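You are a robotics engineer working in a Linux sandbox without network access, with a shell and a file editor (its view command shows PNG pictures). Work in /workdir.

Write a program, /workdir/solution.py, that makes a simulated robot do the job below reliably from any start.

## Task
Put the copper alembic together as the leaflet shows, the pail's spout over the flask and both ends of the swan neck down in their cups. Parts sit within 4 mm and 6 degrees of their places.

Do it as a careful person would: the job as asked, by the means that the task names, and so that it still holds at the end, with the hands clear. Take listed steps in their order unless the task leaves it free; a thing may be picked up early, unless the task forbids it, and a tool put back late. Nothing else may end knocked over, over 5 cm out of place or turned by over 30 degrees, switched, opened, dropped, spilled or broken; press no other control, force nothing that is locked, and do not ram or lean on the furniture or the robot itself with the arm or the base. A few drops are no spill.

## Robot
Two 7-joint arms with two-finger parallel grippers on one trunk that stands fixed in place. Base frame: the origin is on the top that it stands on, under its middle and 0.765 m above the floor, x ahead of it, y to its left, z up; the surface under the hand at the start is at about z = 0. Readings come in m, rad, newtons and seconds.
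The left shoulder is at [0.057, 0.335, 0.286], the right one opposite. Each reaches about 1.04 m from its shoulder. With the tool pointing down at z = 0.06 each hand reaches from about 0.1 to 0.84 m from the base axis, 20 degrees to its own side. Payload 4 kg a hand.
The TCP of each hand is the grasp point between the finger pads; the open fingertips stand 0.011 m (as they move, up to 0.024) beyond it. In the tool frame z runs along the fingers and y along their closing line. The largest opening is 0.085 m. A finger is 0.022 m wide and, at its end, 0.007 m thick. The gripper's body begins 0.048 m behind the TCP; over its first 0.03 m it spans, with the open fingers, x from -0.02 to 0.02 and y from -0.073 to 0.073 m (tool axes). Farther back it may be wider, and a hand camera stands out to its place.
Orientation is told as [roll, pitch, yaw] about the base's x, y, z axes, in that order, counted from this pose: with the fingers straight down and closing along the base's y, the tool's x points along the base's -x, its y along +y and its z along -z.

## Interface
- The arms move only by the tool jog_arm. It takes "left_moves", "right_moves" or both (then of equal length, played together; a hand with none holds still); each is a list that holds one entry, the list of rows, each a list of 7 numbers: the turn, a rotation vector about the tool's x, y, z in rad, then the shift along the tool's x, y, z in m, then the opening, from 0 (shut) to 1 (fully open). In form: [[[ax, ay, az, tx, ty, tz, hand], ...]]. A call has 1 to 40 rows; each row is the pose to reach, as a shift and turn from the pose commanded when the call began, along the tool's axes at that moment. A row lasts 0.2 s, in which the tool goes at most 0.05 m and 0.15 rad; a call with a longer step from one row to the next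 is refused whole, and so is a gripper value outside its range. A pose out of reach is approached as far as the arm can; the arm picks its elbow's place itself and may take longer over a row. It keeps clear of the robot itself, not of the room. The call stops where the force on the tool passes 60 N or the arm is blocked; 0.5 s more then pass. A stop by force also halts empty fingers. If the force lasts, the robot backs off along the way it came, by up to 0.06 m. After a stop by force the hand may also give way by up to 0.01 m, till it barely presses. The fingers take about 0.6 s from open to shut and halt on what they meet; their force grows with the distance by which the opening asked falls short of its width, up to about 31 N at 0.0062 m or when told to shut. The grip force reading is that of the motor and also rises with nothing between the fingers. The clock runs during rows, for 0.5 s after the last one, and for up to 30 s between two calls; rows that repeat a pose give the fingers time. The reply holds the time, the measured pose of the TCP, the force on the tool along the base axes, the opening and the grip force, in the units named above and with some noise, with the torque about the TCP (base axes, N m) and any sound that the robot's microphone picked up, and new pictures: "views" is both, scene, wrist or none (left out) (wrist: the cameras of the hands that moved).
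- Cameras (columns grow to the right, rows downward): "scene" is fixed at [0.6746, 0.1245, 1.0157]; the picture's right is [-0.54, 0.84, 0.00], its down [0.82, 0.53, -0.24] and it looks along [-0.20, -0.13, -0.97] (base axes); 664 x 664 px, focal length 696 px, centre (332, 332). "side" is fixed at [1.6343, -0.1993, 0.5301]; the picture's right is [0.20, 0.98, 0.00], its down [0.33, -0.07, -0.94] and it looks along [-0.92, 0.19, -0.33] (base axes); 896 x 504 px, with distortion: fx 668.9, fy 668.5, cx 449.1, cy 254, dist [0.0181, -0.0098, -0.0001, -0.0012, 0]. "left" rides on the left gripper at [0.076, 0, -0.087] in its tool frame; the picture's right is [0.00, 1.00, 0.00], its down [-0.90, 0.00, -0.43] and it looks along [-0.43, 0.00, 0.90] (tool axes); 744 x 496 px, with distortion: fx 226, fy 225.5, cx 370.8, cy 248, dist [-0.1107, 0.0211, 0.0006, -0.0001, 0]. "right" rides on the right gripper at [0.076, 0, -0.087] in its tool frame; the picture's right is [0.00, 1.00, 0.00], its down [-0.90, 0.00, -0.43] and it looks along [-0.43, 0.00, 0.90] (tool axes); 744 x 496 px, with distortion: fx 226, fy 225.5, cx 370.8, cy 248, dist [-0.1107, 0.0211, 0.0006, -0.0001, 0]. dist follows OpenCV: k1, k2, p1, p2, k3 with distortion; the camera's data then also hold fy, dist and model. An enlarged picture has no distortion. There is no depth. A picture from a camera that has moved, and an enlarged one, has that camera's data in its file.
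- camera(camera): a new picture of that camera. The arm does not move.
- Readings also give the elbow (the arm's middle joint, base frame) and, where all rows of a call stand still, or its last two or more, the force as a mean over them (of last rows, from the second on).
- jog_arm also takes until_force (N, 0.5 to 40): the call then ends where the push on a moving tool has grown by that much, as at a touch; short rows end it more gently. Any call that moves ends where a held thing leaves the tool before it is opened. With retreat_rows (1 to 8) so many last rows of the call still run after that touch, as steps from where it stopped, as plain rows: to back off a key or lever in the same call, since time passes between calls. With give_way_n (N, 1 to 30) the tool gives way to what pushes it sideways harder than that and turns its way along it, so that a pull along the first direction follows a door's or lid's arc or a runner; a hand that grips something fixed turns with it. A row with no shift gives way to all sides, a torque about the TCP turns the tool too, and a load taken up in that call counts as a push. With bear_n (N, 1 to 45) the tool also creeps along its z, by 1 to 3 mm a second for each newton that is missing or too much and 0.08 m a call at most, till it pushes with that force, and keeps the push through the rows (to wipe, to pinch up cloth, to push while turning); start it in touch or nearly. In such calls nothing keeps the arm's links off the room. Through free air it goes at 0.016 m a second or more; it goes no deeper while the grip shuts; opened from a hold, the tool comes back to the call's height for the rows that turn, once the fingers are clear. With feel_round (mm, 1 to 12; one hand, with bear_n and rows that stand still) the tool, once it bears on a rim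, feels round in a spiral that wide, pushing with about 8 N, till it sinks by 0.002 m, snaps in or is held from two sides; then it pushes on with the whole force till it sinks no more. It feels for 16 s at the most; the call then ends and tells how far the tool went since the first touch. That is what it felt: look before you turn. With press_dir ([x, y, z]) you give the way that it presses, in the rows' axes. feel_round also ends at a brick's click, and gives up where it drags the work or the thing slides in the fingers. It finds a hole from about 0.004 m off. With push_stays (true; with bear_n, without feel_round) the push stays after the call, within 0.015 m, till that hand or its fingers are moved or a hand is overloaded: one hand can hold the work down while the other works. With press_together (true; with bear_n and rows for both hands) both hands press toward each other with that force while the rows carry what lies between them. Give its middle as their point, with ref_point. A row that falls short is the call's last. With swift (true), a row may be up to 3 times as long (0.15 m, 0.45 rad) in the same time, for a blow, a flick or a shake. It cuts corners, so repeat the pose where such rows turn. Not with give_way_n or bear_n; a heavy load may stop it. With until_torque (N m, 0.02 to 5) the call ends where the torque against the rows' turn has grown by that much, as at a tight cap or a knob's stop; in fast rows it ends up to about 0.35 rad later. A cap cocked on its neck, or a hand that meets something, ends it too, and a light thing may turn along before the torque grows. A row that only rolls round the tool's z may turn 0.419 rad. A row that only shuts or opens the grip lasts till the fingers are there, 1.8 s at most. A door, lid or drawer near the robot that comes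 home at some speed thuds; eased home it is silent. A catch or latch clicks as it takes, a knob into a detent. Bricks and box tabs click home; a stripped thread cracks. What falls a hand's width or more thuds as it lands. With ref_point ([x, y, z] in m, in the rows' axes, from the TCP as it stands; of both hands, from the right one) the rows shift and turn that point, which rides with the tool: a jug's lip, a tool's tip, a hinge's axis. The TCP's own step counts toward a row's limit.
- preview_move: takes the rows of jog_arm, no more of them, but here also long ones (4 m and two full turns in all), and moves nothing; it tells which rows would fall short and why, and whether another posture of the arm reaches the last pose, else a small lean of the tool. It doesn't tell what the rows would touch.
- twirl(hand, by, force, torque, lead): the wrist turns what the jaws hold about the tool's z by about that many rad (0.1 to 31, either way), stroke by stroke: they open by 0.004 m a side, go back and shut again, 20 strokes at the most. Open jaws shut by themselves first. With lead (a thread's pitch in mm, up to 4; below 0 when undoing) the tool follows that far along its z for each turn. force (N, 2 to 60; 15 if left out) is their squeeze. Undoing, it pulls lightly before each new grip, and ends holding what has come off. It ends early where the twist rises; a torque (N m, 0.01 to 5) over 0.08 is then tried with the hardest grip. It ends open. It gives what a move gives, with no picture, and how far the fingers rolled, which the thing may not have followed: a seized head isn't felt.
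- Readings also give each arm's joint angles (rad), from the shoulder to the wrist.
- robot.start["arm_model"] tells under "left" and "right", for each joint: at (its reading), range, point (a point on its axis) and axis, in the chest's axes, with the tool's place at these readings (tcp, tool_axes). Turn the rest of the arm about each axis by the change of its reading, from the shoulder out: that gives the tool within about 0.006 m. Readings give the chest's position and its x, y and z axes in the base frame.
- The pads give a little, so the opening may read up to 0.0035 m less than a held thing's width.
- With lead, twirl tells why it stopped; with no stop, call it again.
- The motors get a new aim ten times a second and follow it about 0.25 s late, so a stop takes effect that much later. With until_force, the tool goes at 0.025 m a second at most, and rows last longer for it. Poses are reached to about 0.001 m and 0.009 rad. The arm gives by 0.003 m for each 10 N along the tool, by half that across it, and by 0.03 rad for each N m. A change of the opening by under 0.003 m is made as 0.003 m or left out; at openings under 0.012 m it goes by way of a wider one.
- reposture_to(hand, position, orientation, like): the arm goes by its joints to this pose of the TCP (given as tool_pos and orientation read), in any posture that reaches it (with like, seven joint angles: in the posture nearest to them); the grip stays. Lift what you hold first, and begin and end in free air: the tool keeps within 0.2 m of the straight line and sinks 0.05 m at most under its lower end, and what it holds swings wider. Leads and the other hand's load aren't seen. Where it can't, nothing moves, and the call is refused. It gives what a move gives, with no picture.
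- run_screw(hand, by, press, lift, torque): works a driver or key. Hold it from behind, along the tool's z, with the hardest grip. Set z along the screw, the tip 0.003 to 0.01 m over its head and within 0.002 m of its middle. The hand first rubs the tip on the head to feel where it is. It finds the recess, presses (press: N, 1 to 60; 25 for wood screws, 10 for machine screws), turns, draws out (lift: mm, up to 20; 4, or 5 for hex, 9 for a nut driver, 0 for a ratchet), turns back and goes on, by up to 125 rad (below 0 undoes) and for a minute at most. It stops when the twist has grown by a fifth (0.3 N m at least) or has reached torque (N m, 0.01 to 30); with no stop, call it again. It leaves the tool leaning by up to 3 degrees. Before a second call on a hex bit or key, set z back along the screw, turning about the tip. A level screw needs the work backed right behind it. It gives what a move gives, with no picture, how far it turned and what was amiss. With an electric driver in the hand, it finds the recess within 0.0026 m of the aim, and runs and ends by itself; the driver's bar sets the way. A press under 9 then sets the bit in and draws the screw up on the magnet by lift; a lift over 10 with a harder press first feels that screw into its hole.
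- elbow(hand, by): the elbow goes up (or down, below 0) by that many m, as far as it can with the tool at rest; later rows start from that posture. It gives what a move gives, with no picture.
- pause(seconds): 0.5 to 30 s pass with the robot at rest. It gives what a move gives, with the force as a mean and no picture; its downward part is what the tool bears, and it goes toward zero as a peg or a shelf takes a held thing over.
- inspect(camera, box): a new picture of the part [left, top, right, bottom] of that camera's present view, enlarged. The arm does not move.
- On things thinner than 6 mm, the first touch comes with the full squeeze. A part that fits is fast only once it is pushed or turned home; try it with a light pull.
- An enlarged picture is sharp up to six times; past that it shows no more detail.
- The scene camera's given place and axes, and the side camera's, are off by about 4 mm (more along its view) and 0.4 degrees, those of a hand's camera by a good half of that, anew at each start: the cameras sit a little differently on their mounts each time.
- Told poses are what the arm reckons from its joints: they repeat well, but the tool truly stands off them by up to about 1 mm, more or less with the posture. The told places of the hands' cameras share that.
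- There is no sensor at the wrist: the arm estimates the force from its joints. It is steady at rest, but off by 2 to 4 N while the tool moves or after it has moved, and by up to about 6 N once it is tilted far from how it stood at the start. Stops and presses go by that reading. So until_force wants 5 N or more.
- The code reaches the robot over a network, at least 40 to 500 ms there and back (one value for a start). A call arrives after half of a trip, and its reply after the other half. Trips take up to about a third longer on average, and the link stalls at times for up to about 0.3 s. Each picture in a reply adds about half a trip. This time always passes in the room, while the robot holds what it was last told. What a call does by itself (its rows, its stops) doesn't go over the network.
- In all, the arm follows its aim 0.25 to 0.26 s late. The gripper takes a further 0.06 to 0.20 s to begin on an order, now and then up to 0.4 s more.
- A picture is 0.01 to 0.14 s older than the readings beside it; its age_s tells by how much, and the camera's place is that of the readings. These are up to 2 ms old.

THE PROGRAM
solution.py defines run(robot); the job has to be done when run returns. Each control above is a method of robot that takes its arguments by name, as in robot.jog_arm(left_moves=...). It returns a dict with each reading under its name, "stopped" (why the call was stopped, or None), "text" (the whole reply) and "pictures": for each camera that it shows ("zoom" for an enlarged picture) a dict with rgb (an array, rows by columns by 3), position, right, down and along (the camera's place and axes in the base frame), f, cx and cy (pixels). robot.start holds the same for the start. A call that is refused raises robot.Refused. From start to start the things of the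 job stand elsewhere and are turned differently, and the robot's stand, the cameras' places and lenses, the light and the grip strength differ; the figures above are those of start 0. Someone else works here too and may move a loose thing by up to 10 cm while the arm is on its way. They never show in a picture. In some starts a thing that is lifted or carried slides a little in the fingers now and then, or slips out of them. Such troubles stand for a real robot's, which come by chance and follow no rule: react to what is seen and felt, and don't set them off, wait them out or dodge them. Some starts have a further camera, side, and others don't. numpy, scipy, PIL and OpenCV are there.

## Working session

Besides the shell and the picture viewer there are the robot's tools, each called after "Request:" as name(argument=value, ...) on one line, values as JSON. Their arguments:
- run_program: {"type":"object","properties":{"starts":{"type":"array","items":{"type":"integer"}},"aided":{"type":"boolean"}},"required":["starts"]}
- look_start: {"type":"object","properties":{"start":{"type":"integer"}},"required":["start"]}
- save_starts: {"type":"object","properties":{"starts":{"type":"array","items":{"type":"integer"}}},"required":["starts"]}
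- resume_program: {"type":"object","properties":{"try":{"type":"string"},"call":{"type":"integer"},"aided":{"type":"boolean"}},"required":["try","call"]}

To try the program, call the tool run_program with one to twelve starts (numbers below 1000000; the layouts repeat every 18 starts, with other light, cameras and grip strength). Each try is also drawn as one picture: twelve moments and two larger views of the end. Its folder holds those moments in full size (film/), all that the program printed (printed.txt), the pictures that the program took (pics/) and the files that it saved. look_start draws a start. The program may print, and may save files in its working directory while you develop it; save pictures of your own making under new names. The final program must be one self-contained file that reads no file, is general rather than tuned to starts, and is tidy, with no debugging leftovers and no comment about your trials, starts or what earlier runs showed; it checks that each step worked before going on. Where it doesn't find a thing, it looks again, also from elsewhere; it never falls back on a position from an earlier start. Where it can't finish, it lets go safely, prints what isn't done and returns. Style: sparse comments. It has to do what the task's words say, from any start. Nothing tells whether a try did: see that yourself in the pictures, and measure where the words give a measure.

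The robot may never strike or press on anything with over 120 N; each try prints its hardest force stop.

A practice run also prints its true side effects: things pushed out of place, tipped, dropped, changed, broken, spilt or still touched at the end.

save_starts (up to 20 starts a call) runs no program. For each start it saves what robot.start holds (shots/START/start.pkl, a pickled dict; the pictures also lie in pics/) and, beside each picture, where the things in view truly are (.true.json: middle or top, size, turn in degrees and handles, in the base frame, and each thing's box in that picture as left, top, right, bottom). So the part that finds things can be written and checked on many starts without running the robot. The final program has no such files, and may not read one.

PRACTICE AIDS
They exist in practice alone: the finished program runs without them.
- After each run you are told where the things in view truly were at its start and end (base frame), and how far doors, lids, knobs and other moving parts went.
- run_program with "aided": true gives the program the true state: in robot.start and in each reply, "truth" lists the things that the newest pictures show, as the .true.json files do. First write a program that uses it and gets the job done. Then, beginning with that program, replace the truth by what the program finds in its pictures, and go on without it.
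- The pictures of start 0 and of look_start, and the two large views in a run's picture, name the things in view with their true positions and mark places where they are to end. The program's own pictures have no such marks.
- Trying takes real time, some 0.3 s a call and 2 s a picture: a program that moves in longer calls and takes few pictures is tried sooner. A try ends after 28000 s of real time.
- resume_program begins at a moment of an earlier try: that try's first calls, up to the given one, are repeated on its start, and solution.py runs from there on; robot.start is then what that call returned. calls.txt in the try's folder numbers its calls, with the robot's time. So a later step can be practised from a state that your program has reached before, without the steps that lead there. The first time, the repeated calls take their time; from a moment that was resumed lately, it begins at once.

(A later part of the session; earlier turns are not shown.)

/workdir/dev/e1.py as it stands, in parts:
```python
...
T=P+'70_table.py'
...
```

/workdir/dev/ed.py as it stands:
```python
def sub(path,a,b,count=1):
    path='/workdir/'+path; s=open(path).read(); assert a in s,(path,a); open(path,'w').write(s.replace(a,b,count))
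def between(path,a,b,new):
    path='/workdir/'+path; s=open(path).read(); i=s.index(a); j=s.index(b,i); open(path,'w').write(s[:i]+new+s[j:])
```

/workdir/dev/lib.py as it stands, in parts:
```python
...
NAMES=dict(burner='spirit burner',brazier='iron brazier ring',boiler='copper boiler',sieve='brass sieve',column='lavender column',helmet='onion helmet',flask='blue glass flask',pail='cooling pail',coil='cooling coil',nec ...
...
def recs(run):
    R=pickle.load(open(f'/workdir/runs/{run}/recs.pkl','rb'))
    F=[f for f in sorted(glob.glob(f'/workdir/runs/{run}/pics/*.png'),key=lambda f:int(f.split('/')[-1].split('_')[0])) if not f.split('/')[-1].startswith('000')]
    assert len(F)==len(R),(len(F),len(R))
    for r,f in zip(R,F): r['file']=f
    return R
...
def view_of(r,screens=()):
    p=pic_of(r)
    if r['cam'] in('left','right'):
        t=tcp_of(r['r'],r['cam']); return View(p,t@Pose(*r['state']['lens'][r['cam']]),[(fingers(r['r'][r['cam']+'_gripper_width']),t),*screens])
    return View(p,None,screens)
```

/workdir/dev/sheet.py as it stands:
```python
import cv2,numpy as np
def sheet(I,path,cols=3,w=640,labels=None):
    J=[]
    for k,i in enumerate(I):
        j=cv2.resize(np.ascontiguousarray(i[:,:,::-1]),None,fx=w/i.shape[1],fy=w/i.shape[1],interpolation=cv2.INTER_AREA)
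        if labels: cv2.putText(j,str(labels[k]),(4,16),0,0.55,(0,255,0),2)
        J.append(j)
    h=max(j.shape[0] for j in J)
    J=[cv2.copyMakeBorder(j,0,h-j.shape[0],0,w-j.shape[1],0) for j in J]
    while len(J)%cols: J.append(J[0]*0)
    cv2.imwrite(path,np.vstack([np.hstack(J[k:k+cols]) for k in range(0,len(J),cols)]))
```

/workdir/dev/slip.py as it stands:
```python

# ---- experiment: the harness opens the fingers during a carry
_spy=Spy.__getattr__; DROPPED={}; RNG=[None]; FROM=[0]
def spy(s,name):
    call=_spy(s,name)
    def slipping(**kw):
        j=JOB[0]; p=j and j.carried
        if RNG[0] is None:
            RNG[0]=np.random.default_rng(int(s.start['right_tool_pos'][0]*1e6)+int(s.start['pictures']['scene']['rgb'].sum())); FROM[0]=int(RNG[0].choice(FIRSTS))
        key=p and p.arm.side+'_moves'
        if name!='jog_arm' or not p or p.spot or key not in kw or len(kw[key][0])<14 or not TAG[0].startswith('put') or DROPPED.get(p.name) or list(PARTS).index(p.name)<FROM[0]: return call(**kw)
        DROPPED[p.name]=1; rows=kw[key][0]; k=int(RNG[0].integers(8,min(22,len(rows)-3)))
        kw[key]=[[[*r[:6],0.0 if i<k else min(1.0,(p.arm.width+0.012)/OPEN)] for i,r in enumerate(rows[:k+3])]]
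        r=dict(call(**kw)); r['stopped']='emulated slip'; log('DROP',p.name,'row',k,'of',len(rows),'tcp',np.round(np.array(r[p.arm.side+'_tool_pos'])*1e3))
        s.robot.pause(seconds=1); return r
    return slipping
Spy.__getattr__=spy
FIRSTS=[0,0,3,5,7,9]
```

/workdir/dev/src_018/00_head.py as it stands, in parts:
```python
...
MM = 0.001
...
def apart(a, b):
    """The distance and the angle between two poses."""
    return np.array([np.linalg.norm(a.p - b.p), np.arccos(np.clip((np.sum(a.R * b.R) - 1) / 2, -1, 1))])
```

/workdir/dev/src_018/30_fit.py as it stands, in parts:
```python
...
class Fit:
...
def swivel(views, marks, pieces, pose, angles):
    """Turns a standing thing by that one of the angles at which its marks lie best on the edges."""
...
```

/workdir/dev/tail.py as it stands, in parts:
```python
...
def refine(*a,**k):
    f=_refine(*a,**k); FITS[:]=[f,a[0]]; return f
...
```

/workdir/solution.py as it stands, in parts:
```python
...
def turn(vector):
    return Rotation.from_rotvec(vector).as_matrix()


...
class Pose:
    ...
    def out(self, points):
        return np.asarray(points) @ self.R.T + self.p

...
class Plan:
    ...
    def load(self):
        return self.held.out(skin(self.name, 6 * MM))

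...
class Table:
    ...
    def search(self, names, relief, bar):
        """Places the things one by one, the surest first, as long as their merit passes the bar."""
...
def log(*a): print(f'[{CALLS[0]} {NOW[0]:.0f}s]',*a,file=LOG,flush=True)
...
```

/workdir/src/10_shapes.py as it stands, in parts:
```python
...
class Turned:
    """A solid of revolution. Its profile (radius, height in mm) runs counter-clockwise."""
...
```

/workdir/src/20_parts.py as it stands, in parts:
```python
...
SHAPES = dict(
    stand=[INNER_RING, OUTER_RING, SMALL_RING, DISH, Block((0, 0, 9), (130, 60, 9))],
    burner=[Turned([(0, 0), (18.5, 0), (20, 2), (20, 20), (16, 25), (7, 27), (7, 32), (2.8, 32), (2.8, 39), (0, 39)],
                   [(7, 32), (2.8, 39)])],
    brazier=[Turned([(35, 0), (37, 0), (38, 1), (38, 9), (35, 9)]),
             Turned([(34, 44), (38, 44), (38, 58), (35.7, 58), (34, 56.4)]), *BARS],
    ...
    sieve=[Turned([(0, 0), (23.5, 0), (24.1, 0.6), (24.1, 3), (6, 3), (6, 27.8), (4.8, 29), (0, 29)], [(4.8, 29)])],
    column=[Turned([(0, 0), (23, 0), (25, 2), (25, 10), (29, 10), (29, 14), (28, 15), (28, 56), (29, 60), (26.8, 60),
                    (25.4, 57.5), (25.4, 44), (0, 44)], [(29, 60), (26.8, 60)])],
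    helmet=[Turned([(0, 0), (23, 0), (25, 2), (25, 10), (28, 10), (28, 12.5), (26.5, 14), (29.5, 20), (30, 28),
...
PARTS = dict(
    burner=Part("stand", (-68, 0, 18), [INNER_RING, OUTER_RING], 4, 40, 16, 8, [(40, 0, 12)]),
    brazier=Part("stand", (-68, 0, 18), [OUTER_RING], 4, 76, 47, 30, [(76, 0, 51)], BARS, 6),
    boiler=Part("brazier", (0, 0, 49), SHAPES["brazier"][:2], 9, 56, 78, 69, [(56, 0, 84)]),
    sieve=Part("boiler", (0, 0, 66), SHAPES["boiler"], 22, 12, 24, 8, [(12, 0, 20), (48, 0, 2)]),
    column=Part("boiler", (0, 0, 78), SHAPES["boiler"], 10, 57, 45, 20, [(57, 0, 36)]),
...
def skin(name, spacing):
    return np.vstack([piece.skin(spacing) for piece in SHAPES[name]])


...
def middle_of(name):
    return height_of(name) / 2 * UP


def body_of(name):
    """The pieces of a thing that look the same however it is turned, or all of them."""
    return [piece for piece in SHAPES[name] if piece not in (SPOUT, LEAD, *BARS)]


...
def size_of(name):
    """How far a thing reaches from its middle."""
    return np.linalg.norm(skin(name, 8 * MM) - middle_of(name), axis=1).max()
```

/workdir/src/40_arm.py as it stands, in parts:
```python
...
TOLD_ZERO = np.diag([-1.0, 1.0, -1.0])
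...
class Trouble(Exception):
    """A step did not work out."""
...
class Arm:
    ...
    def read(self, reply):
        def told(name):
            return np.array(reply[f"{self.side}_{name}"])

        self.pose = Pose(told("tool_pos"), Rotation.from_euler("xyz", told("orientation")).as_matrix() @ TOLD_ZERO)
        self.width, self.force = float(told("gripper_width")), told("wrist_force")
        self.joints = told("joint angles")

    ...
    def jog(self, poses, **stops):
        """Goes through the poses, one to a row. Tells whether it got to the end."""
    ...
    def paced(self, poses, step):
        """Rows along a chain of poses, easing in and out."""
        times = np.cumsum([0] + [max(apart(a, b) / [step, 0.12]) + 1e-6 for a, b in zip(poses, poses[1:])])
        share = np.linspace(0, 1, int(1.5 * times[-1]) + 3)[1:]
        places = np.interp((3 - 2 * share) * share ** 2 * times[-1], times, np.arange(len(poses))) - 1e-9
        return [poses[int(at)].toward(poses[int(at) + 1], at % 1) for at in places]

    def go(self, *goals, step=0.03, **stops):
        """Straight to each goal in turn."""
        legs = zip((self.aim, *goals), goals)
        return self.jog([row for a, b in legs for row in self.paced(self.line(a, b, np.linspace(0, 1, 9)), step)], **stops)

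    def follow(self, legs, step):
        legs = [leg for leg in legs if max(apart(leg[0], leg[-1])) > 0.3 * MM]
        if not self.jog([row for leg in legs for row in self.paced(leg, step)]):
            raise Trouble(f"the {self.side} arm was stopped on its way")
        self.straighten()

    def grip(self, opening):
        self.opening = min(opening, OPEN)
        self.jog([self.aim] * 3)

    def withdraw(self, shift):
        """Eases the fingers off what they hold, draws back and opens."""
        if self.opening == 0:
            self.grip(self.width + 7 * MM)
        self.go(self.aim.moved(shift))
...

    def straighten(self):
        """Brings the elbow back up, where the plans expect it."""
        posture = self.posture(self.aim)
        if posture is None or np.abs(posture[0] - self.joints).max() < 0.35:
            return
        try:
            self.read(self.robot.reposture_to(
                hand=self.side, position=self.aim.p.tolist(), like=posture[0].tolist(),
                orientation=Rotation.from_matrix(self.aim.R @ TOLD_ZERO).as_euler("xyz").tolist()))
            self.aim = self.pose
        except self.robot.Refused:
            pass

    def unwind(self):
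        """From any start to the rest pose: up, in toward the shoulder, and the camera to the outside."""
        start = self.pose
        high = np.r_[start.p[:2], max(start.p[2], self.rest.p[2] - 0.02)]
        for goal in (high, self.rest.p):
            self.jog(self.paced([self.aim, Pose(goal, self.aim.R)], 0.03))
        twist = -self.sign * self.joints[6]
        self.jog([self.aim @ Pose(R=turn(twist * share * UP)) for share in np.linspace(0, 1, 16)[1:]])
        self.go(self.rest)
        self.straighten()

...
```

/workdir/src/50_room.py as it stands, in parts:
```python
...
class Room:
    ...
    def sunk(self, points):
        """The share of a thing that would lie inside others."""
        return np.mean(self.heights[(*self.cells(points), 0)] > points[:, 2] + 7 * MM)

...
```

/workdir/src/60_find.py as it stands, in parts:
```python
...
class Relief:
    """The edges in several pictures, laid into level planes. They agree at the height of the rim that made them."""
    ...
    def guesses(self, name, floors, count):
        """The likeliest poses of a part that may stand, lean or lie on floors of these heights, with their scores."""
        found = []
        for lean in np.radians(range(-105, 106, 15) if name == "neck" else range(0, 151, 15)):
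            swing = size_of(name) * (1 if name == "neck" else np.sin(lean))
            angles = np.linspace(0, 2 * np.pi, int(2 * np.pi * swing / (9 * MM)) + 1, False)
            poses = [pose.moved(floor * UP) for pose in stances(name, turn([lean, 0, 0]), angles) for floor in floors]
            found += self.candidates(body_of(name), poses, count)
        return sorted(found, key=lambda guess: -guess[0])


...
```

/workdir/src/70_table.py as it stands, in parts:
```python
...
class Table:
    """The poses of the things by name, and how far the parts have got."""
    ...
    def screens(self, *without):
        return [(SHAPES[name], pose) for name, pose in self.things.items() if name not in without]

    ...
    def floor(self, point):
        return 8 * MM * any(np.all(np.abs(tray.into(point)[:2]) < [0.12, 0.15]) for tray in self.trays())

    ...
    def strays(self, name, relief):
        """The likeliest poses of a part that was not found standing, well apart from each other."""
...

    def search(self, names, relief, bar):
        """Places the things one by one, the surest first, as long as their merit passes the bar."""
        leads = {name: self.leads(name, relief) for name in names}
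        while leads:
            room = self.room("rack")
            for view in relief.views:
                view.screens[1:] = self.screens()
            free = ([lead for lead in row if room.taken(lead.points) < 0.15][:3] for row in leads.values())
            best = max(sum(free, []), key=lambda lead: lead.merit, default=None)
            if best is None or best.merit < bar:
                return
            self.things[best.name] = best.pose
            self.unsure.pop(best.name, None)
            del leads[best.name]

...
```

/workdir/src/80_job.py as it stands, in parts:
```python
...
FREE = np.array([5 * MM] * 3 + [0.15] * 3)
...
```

```bash
cd /workdir; sed -n 586,602p runs/019_start54/calls.txt | tr '\n' ';'; echo; grep -n -B5 -A2 "MOVED flower" runs/019_start54/log.txt | cut -c1-190; cat > dev/h3.py <<'E'
from lib import *
R=recs('019_start54'); A=[r for r in R if 586<=r['call']<=602]
for r in A:
    h=r['cam']; print(r['call'],h,r['r'][h+'_tool_pos'],r['r'][h+'_orientation'],r['r'][h+'_elbow'],r['state']['flowers'])
print(A[0]['truth']['flower bunch'],A[0]['truth']['flower jug'])
cv2.imwrite('/workdir/dev/o.png',np.hstack([cv2.resize(cv2.imread(r['file']),(420,420)) for r in A[-3:]]))
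E
cd dev; python h3.py
```

```text
586 1855.6 s jog_arm;587 1864.4 s jog_arm;588 1865.4 s jog_arm;589 1867.2 s reposture_to;590 1867.3 s inspect;591 1878.4 s jog_arm;592 1879.5 s jog_arm;593 1881.3 s reposture_to;594 1886.2 s jog_arm;595 1888.5 s reposture_to;596 1888.7 s inspect;597 1895.4 s jog_arm;598 1899.1 s reposture_to;599 1905.5 s jog_arm;600 1909.3 s reposture_to;601 1909.4 s inspect;602 1916.1 s jog_arm;
224-[590 1888s]   straighten right [0.39, 0.73, -0.58, 1.75, 1.1, 1.48, -2.57] -> [0.76, 0.64, -0.02, 1.76, 0.87, 1.22, -2.39]
225-[593 1899s]   straighten right [0.77, -0.54, 0.54, 1.98, 0.04, 1.36, -0.85] -> [-0.35, -0.37, 0.01, 1.96, -0.33, 1.47, -0.22]
226-[595 1909s]   straighten left [0.38, 0.64, -0.79, 1.5, 0.74, 0.55, -0.4] -> [0.84, 0.5, 0.0, 1.53, -0.28, 0.45, 0.4]
227-[595 1909s]   look cpu 2.6
228-[598 1920s]   straighten left [0.83, -0.56, 0.55, 1.98, 0.07, 1.37, -0.92] -> [-0.36, -0.38, 0.0, 1.96, -0.34, 1.47, -0.22]
229:[600 1938s]    MOVED flower bunch [0.57, -0.456, 0.254] 45.0 -> [0.576, -0.458, 0.254] 24.0 0
230-[600 1938s]   straighten right [-2.14, -1.07, -2.03, 1.22, -0.19, 1.35, -1.63] -> [0.56, 0.84, -0.02, 1.23, 0.64, 1.49, -2.26]
231-[601 1938s] STUDY column False e0.62 s1.00 at [ 583. -339.   23.] lean 4 guess off 38 | truth err [-1.  1. -7.] tilt 180 cpu 5
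591 right [0.4984, -0.2098, 0.1835] [0.002, 0.84, 2.054] [0.247, -0.161, 0.6232] [ 0.56 -0.45]
596 left [0.4813, -0.2016, 0.2757] [0.002, 0.686, 2.112] [0.1991, 0.182, 0.654] [ 0.56 -0.45]
601 right [0.5723, -0.2182, 0.1829] [0.005, 0.728, 1.656] [0.3289, -0.1682, 0.5662] [ 0.56 -0.45]
{'name': 'flower bunch', 'centre': [0.57, -0.456, 0.254], 'size': [0.321, 0.229, 0.497], 'yaw': 45.0, 'tilt': 0, 'foot_top_z': [0.006, 0.503]} {'name': 'flower jug', 'centre': [0.598, -0.458, 0.101], 'size': [0.179, 0.133, 0.201], 'yaw': -5.0, 'tilt': 0, 'foot_top_z': [0.0, 0.201], 'handles': [[0.674, -0.465, 0.14]]}
```

View /workdir/dev/o.png

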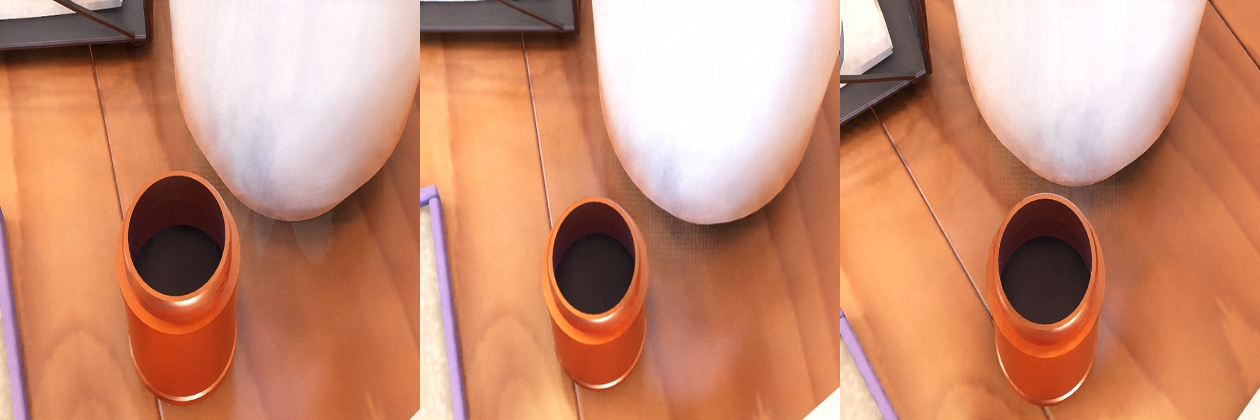

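```bash
cd /workdir; cat > dev/h4.py <<'E'
import re,glob,numpy as np,collections
D=collections.defaultdict(list)
for f in sorted(glob.glob('/workdir/runs/01[689]_*/log.txt')):
    for l in open(f):
        m=re.search(r'straighten (\w+) (\[.*\]) -> (\[.*\])',l)
        if m:
            a,b=np.array(eval(m[2])),np.array(eval(m[3])); rest=abs(b[1]+0.37)<0.05 and abs(b[3]-1.96)<0.04 and b[0]<0
            D[rest].append(np.abs(a-b).max())
            if np.abs(a-b).max()>1.5: print(f[14:25],l[:130].strip())
for k,v in D.items(): print('rest' if k else 'other',len(v),np.histogram(v,[0,.4,.5,.6,.8,1,1.2,1.5,2,9])[0])
import pickle
s=pickle.load(open('/workdir/shots/0/start.pkl','rb')); print([j['range'] for j in s['arm_model']['right']['joints']] if 'joints' in s['arm_model']['right'] else s['arm_model']['right'].keys())
E
python dev/h4.py | tail -32; grep -l "elbow(" dev/*.py runs/*/solution.py | head
```

```text
019_start51 [316 786s]   straighten left [-0.87, -0.56, -1.42, 1.85, -0.17, 1.14, -1.02] -> [1.1, 0.09, -0.08, 1.88, 0.49, 1.26, -1.83]
019_start51 [326 847s]   straighten left [-0.77, 1.2, -1.35, 1.91, 0.82, 0.68, 0.72] -> [-0.07, 0.65, -0.04, 1.93, -0.99, 0.81, 2.33]
019_start51 [335 885s]   straighten left [-0.77, 1.19, -1.36, 1.9, 0.82, 0.69, 0.72] -> [-0.06, 0.65, -0.04, 1.92, -0.97, 0.83, 2.31]
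019_start52 [247 597s]   straighten left [-1.23, 0.89, -1.63, 2.28, 0.62, 0.75, 0.75] -> [-0.25, 0.21, -0.0, 2.3, -0.71, 0.87, 2.26]
019_start52 [354 986s]   straighten right [1.56, -0.42, 1.14, 2.26, 0.1, 0.28, 0.43] -> [0.05, -0.08, 0.02, 2.23, -1.11, 0.6, 1.59]
019_start53 [113 328s]   straighten left [-0.34, 1.34, -1.41, 1.1, 0.8, 1.03, 0.83] -> [0.11, 0.94, 0.01, 1.12, -0.78, 1.05, 1.72]
019_start53 [226 631s]   straighten left [-1.38, -0.6, -2.34, 2.07, -0.25, 0.06, -0.42] -> [1.25, 0.48, -0.01, 2.09, 1.5, 0.44, -2.11]
019_start53 [238 678s]   straighten left [-1.32, -0.56, -2.29, 2.0, -0.3, 0.23, -0.34] -> [1.26, 0.43, -0.02, 2.02, 1.11, 0.44, -1.69]
019_start53 [243 699s]   straighten right [-1.05, -0.76, -1.72, 2.17, -0.26, 0.68, -1.17] -> [1.22, 0.34, -0.01, 2.2, 0.78, 0.92, -2.37]
019_start53 [253 737s]   straighten left [-1.76, 1.01, -1.4, 1.9, 0.78, 0.79, 0.58] -> [-1.0, 0.48, -0.02, 1.92, -0.75, 0.8, 1.96]
019_start53 [277 832s]   straighten right [1.35, -0.77, 0.58, 1.99, 0.35, 1.46, -1.41] -> [-0.36, -0.37, 0.01, 1.97, -0.34, 1.47, -0.21]
019_start53 [284 859s]   straighten left [-1.76, 1.01, -1.4, 1.9, 0.77, 0.79, 0.59] -> [-1.0, 0.49, -0.02, 1.91, -0.74, 0.81, 1.96]
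019_start53 [524 1815s]   straighten left [-1.77, 1.02, -1.41, 1.9, 0.78, 0.79, 0.6] -> [-1.01, 0.48, -0.02, 1.93, -0.76, 0.8, 1.98]
019_start53 [533 1846s]   straighten left [-1.34, 1.06, -1.47, 1.93, 0.85, 0.83, 0.51] -> [-0.58, 0.47, -0.03, 1.96, -0.76, 0.79, 2.0]
019_start53 [548 1922s]   straighten left [-0.73, -0.77, -0.98, 2.04, -0.24, 1.33, -0.98] -> [1.14, -0.11, -0.06, 2.06, 0.4, 1.42, -2.13]
019_start53 [564 1981s]   straighten left [-1.77, 1.06, -1.46, 1.9, 0.85, 0.85, 0.52] -> [-1.01, 0.48, -0.02, 1.93, -0.75, 0.81, 1.98]
019_start54 [155 448s]   straighten left [1.43, -0.8, 0.57, 1.98, 0.39, 1.49, -1.49] -> [-0.36, -0.37, 0.0, 1.96, -0.34, 1.47, -0.21]
019_start54 [336 1067s]   straighten right [-0.58, 0.66, -0.9, 2.29, -0.13, -0.02, 1.06] -> [0.07, 0.45, 0.0, 2.31, -1.65, 0.5, 2.49]
019_start54 [424 1323s]   straighten left [-0.8, 1.25, -1.4, 1.84, 0.9, 0.74, 0.67] -> [-0.11, 0.67, -0.03, 1.87, -0.99, 0.83, 2.28]
019_start54 [482 1492s]   straighten left [-1.29, 1.04, -1.34, 1.8, 0.78, 0.8, 0.6] -> [-0.59, 0.56, -0.02, 1.82, -0.74, 0.8, 1.92]
019_start54 [547 1736s]   straighten left [-1.74, 1.06, -1.44, 1.89, 0.83, 0.82, 0.54] -> [-0.98, 0.5, -0.02, 1.92, -0.76, 0.8, 1.97]
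019_start54 [600 1938s]   straighten right [-2.14, -1.07, -2.03, 1.22, -0.19, 1.35, -1.63] -> [0.56, 0.84, -0.02, 1.23, 0.64, 1.49, -2.26]
019_start54 [615 1977s]   straighten left [-0.88, -0.55, -1.43, 1.86, -0.17, 1.13, -1.02] -> [1.09, 0.09, -0.08, 1.89, 0.49, 1.24, -1.83]
019_start54 [672 2198s]   straighten right [-1.48, 0.87, -2.54, 1.95, 0.51, 1.57, -1.66] -> [-0.37, -0.37, 0.0, 1.96, -0.34, 1.48, -0.21]
019_start54 [716 2351s]   straighten right [-1.78, -0.9, -1.99, 1.77, -0.09, 0.8, -1.41] -> [0.73, 0.61, 0.0, 1.8, 0.84, 1.08, -2.29]
019_start54 [729 2405s]   straighten right [-1.42, -0.4, -2.08, 2.16, 0.28, 0.29, -1.01] -> [0.93, 0.24, -0.04, 2.18, 1.09, 0.6, -1.85]
019_start54 [778 2592s]   straighten left [-1.23, 1.21, -1.39, 1.62, 0.78, 0.82, 0.72] -> [-0.61, 0.7, -0.03, 1.65, -0.89, 0.9, 2.04]
019_start54 [907 2998s]   straighten left [-1.05, 1.21, -1.36, 1.56, 0.74, 0.83, 0.76] -> [-0.45, 0.74, -0.03, 1.58, -0.87, 0.92, 1.99]
019_start54 [910 3014s]   straighten left [-0.83, -0.88, -0.93, 2.05, -0.34, 1.36, -0.82] -> [1.1, -0.1, -0.1, 2.08, 0.41, 1.4, -2.14]
rest 341 [ 30  34 112  65  57  18  15   4   6]
other 594 [131 116  86  74  45  37  43  48  14]
dict_keys(['at', 'range', 'point', 'axis', 'slides', 'tcp', 'tool_axes'])
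runs/005_start12/solution.py
```

```bash
cd /workdir; cat > dev/h5.py <<'E'
from lib import *
import re,collections
s=pickle.load(open('/workdir/shots/0/start.pkl','rb'))['arm_model']
print(np.array(s['right']['range']).T)
def fk(side,q):
    m=s[side]; T=Pose()
    for a,p,ax,x in zip(m['at'],m['point'],m['axis'],q):
        R=turn(np.array(ax)*(x-a)); T=T@Pose(np.array(p)-R@p,R)
    return T.out(m['tcp'])
D=collections.defaultdict(list)
for f in sorted(glob.glob('/workdir/runs/01[689]_*/log.txt')):
    for l in open(f):
        m=re.search(r'straighten (\w+) (\[.*\]) -> (\[.*\])',l)
        if m:
            a,b=np.array(eval(m[2])),np.array(eval(m[3])); d=fk(m[1],(a+b)/2)-(fk(m[1],a)+fk(m[1],b))/2
            D[round(np.abs(a-b).max()*4)/4].append([np.linalg.norm(d),-d[2]])
for k in sorted(D): print(k,len(D[k]),np.median(D[k],0)*1e3,np.max(D[k],0)*1e3)
E
cd dev; python h5.py; grep -n -B2 -A4 "elbow(" ../runs/005_start12/solution.py | head -30; head -c 900 ../runs/005_start12/printed.txt
```

```text
[[-3.05 -2.2  -3.05  0.03 -3.05 -2.04 -3.05]
 [ 3.05  2.2   3.05  2.53  3.05  2.04  3.05]]
0.25 111 [2.24 1.99] [5.84 4.53]
0.5 423 [3.07 1.99] [17.21 12.68]
0.75 175 [ 7.   -1.18] [34.22 25.58]
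1.0 78 [18.12 12.98] [55.71 37.98]
1.25 46 [20.71 -4.79] [90.   52.71]
1.5 55 [85.08 41.51] [118.71  82.58]
1.75 18 [112.14  54.12] [126.55  78.1 ]
2.0 9 [ 70.36 -36.  ] [138.9   61.01]
2.25 5 [ 99.93 -87.71] [110.61  54.07]
2.5 9 [107.97  87.37] [250.42 100.94]
2.75 4 [ 234.33 -232.6 ] [410.3  -65.25]
3.0 2 [121.84 -49.95] [168.56  67.44]
50-    b=Bot(robot)
51-    b.move('right',[0.28,-0.22,0.36],R0)
52:    b.r=robot.elbow(hand='left',by=0.3); log(b.r['text'])
53-    P=[0.5,0.25,0.3]
54-    b.r=robot.reposture_to(hand='left',position=P,orientation=[0,0,3.1415],like=[0.2,0.5,0,1.3,0,1.3,0]); log(b.r['text'])
55-    b.move('left',P,tool(-60,0,True))
56-    b.move('left',[0.62,0.1,0.3],tool(-132,0,True)); b.zoom('side',[0.62,0.1,0.42],0.19,'g')
```

```bash
cd /workdir/dev; cat > e3.py <<'E'
from ed import *
A='src/40_arm.py'
between(A,'    def follow','    def grip','''    def follow(self, legs, step):
        """Goes up, across and down. The elbow drifts as the arm moves, so a long way is made in stages."""
        rise, across, descent = legs
        count = int(max(sum(map(apart, across, across[1:])) / [0.4, 1.3])) + 1
        cuts = np.linspace(0, len(across) - 1, count + 1).astype(int)
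        stages = [[across[first:last + 1]] for first, last in zip(cuts, cuts[1:])]
        stages[0].insert(0, rise)
        stages[-1].append(descent)
        for stage in stages:
            if not self.jog([row for leg in stage if max(apart(leg[0], leg[-1])) > 0.3 * MM for row in self.paced(leg, step)]):
                raise Trouble(f"the {self.side} arm was stopped on its way")
            self.straighten()

''')
between(A,'    def straighten','    def unwind','''    def straighten(self, step=0.5):
        """Brings the elbow back up, where the plans expect it; in small steps, so that the tool hardly strays."""
        posture, goal = self.posture(self.aim), self.aim
        drift = np.abs(posture[0] - self.joints).max() if posture else 0
        for left in range(int(drift / step) + (drift > 0.35), 0, -1):
            try:
                self.read(self.robot.reposture_to(
                    hand=self.side, position=goal.p.tolist(), like=(self.joints + (posture[0] - self.joints) / left).tolist(),
                    orientation=Rotation.from_matrix(goal.R @ TOLD_ZERO).as_euler("xyz").tolist()))
            except self.robot.Refused:
                return
            self.aim = self.pose

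''')
sub(A,'''        self.go(self.rest)
        self.straighten()''','''        self.go(self.rest)
        self.straighten(np.inf)''')
sub('src/20_parts.py','''    column=[Turned([(0, 0), (23, 0), (25, 2), (25, 10), (29, 10), (29, 14), (28, 15), (28, 56), (29, 60), (26.8, 60),
                    (25.4, 57.5), (25.4, 44), (0, 44)], [(29, 60), (26.8, 60)])],''','''    column=[Turned([(0, 20), (21.5, 20), (21.5, 0), (23, 0), (25, 2), (25, 10), (29, 10), (29, 14), (28, 15), (28, 56),
                    (29, 60), (26.8, 60), (25.4, 57.5), (25.4, 44), (0, 44)], [(21.5, 0), (29, 60), (26.8, 60)])],''')
sub('src/60_find.py','range(0, 151, 15)','range(0, 181, 15)')
sub('src/70_table.py','''    def search(self''','''    def fits(self, name, guess, views):
        """The best fit of a part near a guess, however it stands or lies there, to several close pictures."""
        part, room, pivot = PARTS[name], self.room(name, "rack"), middle_of(name)
        middle, reach = guess.out(pivot), size_of(name) + 0.03

        def possible(pose):
            points = pose.out(skin(name, 5 * MM))
            lowest = points[points[:, 2].argmin()]
            return (np.linalg.norm(pose.out(pivot) - middle) < 0.6 * reach and room.sunk(points) < 0.15
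                    and lowest[2] > self.floor(lowest) - 5 * MM)

        def judged(pieces, start, windows):
            pose = refine(views, pieces, start, FREE, windows, pivot).pose
            singles = [refine([view], pieces, pose, [MM] * 3 + [0] * 3, (1.5, 1, 0.6)) for view in views]
            seen = np.array([single.seen for single in singles])
            return Fit(pose, possible(pose) * (seen @ [single.evidence for single in singles]) / max(seen.sum(), 2))

        guesses = Relief(views, middle[:2] - reach, middle[:2] + reach, 2 * MM).guesses(name, (0, 8 * MM, 18 * MM), 4)
        starts = [guess] + [pose for _, pose in guesses if possible(pose)][:14]
        fit = max((judged(body_of(name), start, (5, 3, 2, 1)) for start in starts), key=lambda fit: fit.evidence)
        if part.mark and name != "neck":
            fit.pose = swivel(views, part.mark, SHAPES[name], fit.pose, np.radians(np.arange(0, 360 / part.ways, 4)))
        return judged(SHAPES[name], fit.pose, (3, 2, 1, 0.6))

    def search(self''')
E
python e3.py; cat > h6.py <<'E'
from lib import *
import time
def cases(runs):
    for run in runs:
        R=recs(run)
        for i,r in enumerate(R):
            if 'guess' in r: yield run,r['tag'].split()[1],R[i-2:i+1]
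def load(n,A):
    st=A[-1]['state']; tb=Table({k:Pose(*p) for k,p in st['things'].items()})
    return tb,Pose(*A[-1]['guess']),[view_of(r,tb.screens(n,'rack')) for r in A]
if __name__=='__main__':
  k=0
  for run,n,A in cases(sys.argv[2:]):
    tb,g,V=load(n,A); T=A[-1]['truth'][NAMES[n]]; off=np.linalg.norm(g.out(middle_of(n))-T['centre'])
    k+=1
    if k%2!=int(sys.argv[1]) or (off>0.06 and k%6>1): continue
    t=time.time(); f=tb.fits(n,g,V); m=f.pose.out(middle_of(n)+[0.0153*(n=='pail'),0,0])
    print('TRUE ' if off<0.06 else 'false',run[-2:],A[-1]['call'],n,'off %.0f e%.2f'%(off*1e3,f.evidence),*([np.round((m-T['centre'])*1e3),'lean %.0f/%d'%(np.degrees(f.pose.lean),T['tilt'])] if off<0.06 else []),'%.0fs'%(time.time()-t),flush=True)
E
export OMP_NUM_THREADS=1 OPENBLAS_NUM_THREADS=1; RUNS="019_start49 019_start50 019_start51 019_start52 019_start53 019_start54"; (python h6.py 0 $RUNS > h6a.txt 2>&1 &) ; timeout 575 python h6.py 1 $RUNS > h6b.txt 2>&1; cat h6a.txt h6b.txt | grep -v ^false | sort -k4,4 -k2,2n -k3,3n | sed 's/TRUE  //; s/\. / /g; s/  */ /g'; cat h6a.txt h6b.txt | grep ^false | awk '{print $4,$7}' | sort | tr '\n' ' '
```

```text
54 368 boiler off 1 e1.17 [ 0 1 -0.] lean 0/0 4s
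53 114 brazier off 1 e0.81 [-1 0 0.] lean 0/0 5s
54 112 burner off 1 e1.40 [-0 1 -2.] lean 1/0 2s
54 163 burner off 2 e1.40 [-0 1 -1.] lean 1/0 2s
54 213 burner off 2 e1.23 [-0 1 -2.] lean 1/0 2s
54 265 burner off 1 e1.39 [-0 1 -0.] lean 0/0 2s
49 323 coil off 2 e0.76 [1 1 1.] lean 1/0 5s
50 298 coil off 7 e0.61 [-1 0 -1.] lean 88/90 8s
50 307 coil off 54 e0.48 [-51 -15 1.] lean 91/90 8s
50 338 coil off 6 e0.71 [-1 -0 -2.] lean 90/90 7s
50 347 coil off 54 e0.60 [-48 -19 -3.] lean 92/90 8s
50 385 coil off 6 e0.70 [-1 -1 -2.] lean 88/90 7s
50 394 coil off 2 e0.70 [-0 0 -2.] lean 89/90 7s
50 418 coil off 2 e0.82 [ 2 -0 -1.] lean 1/0 8s
54 601 column off 35 e0.98 [-1 -0 1.] lean 179/180 5s
54 670 column off 7 e0.96 [-1 -1 -0.] lean 178/180 5s
54 714 column off 15 e0.96 [ 1 1 -0.] lean 178/180 5s
54 727 column off 8 e1.16 [-1 0 1.] lean 179/180 5s
49 349 neck off 2 e1.21 [-0 -0 -1.] lean 1/0 11s
49 386 neck off 55 e0.67 [2 2 6.] lean 106/114 11s
49 396 neck off 6 e0.67 [ 4 13 1.] lean 87/114 11s
49 404 neck off 14 e0.70 [ 3 3 -5.] lean 111/114 11s
49 465 neck off 8 e0.75 [ 4 -1 -9.] lean 99/114 11s
49 491 neck off 6 e0.73 [ 5 11 -5.] lean 78/114 11s
49 500 neck off 13 e0.68 [ 4 3 -5.] lean 108/114 11s
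50 448 neck off 1 e1.08 [ 0 0 -1.] lean 1/0 11s
50 745 neck off 40 e1.06 [-1 2 0.] lean 101/99 11s
50 755 neck off 2 e1.14 [ 1 2 -1.] lean 101/99 11s
50 795 neck off 9 e0.93 [-0 0 -1.] lean 101/99 12s
50 818 neck off 7 e1.19 [-1 0 0.] lean 99/96 11s
51 231 neck off 2 e1.21 [ 1 0 -1.] lean 0/0 11s
51 277 neck off 7 e0.90 [-2 -2 -1.] lean 98/100 12s
51 286 neck off 3 e1.08 [ 0 -1 0.] lean 99/100 12s
51 327 neck off 7 e0.83 [-1 -2 -1.] lean 98/100 12s
51 336 neck off 2 e1.06 [ 1 -1 1.] lean 100/100 12s
51 358 neck off 6 e1.17 [-0 1 0.] lean 96/94 12s
52 248 neck off 1 e1.21 [ 1 -2 -2.] lean 1/0 11s
52 287 neck off 1 e1.03 [-2 -2 1.] lean 92/91 12s
52 297 neck off 2 e1.04 [-1 -1 -0.] lean 91/91 11s
52 320 neck off 6 e1.01 [0 0 1.] lean 91/93 11s
52 344 neck off 2 e1.01 [ 1 -0 1.] lean 94/93 11s
50 228 pail off 16 e1.46 [ 0 -0 -0.] lean 0/0 6s
54 425 sieve off 1 e1.42 [ 0 1 -1.] lean 0/0 3s
coil e0.26 coil e0.37 column e0.26 column e0.37 column e0.43 column e0.44 column e0.47 column e0.53 column e0.66 helmet e0.00 helmet e0.00 helmet e0.00 helmet e0.21 helmet e0.21 helmet e0.23 helmet e0.27 helmet e0.31 helmet e0.37 neck e0.32 neck e0.37 neck e0.39 neck e0.49 neck e0.51 neck e0.54 neck e0.61 neck e0.64 
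```

```bash
cd /workdir && cat build.sh && wc -l src/*.py dev/tail.py dev/slip.py && ls
```

```text
#!/bin/bash
cd /workdir; cat src/*.py > solution.py; for f in "$@"; do cat dev/$f.py >> solution.py; done; python -c "import ast;ast.parse(open('/workdir/solution.py').read())"
   77 src/00_head.py
  146 src/10_shapes.py
  127 src/20_parts.py
  159 src/30_fit.py
  214 src/40_arm.py
   93 src/50_room.py
  122 src/60_find.py
  280 src/70_table.py
  413 src/80_job.py
  135 dev/tail.py
   18 dev/slip.py
 1784 total
build.sh
dev
pics
runs
shots
solution.py
src
start0
view
```

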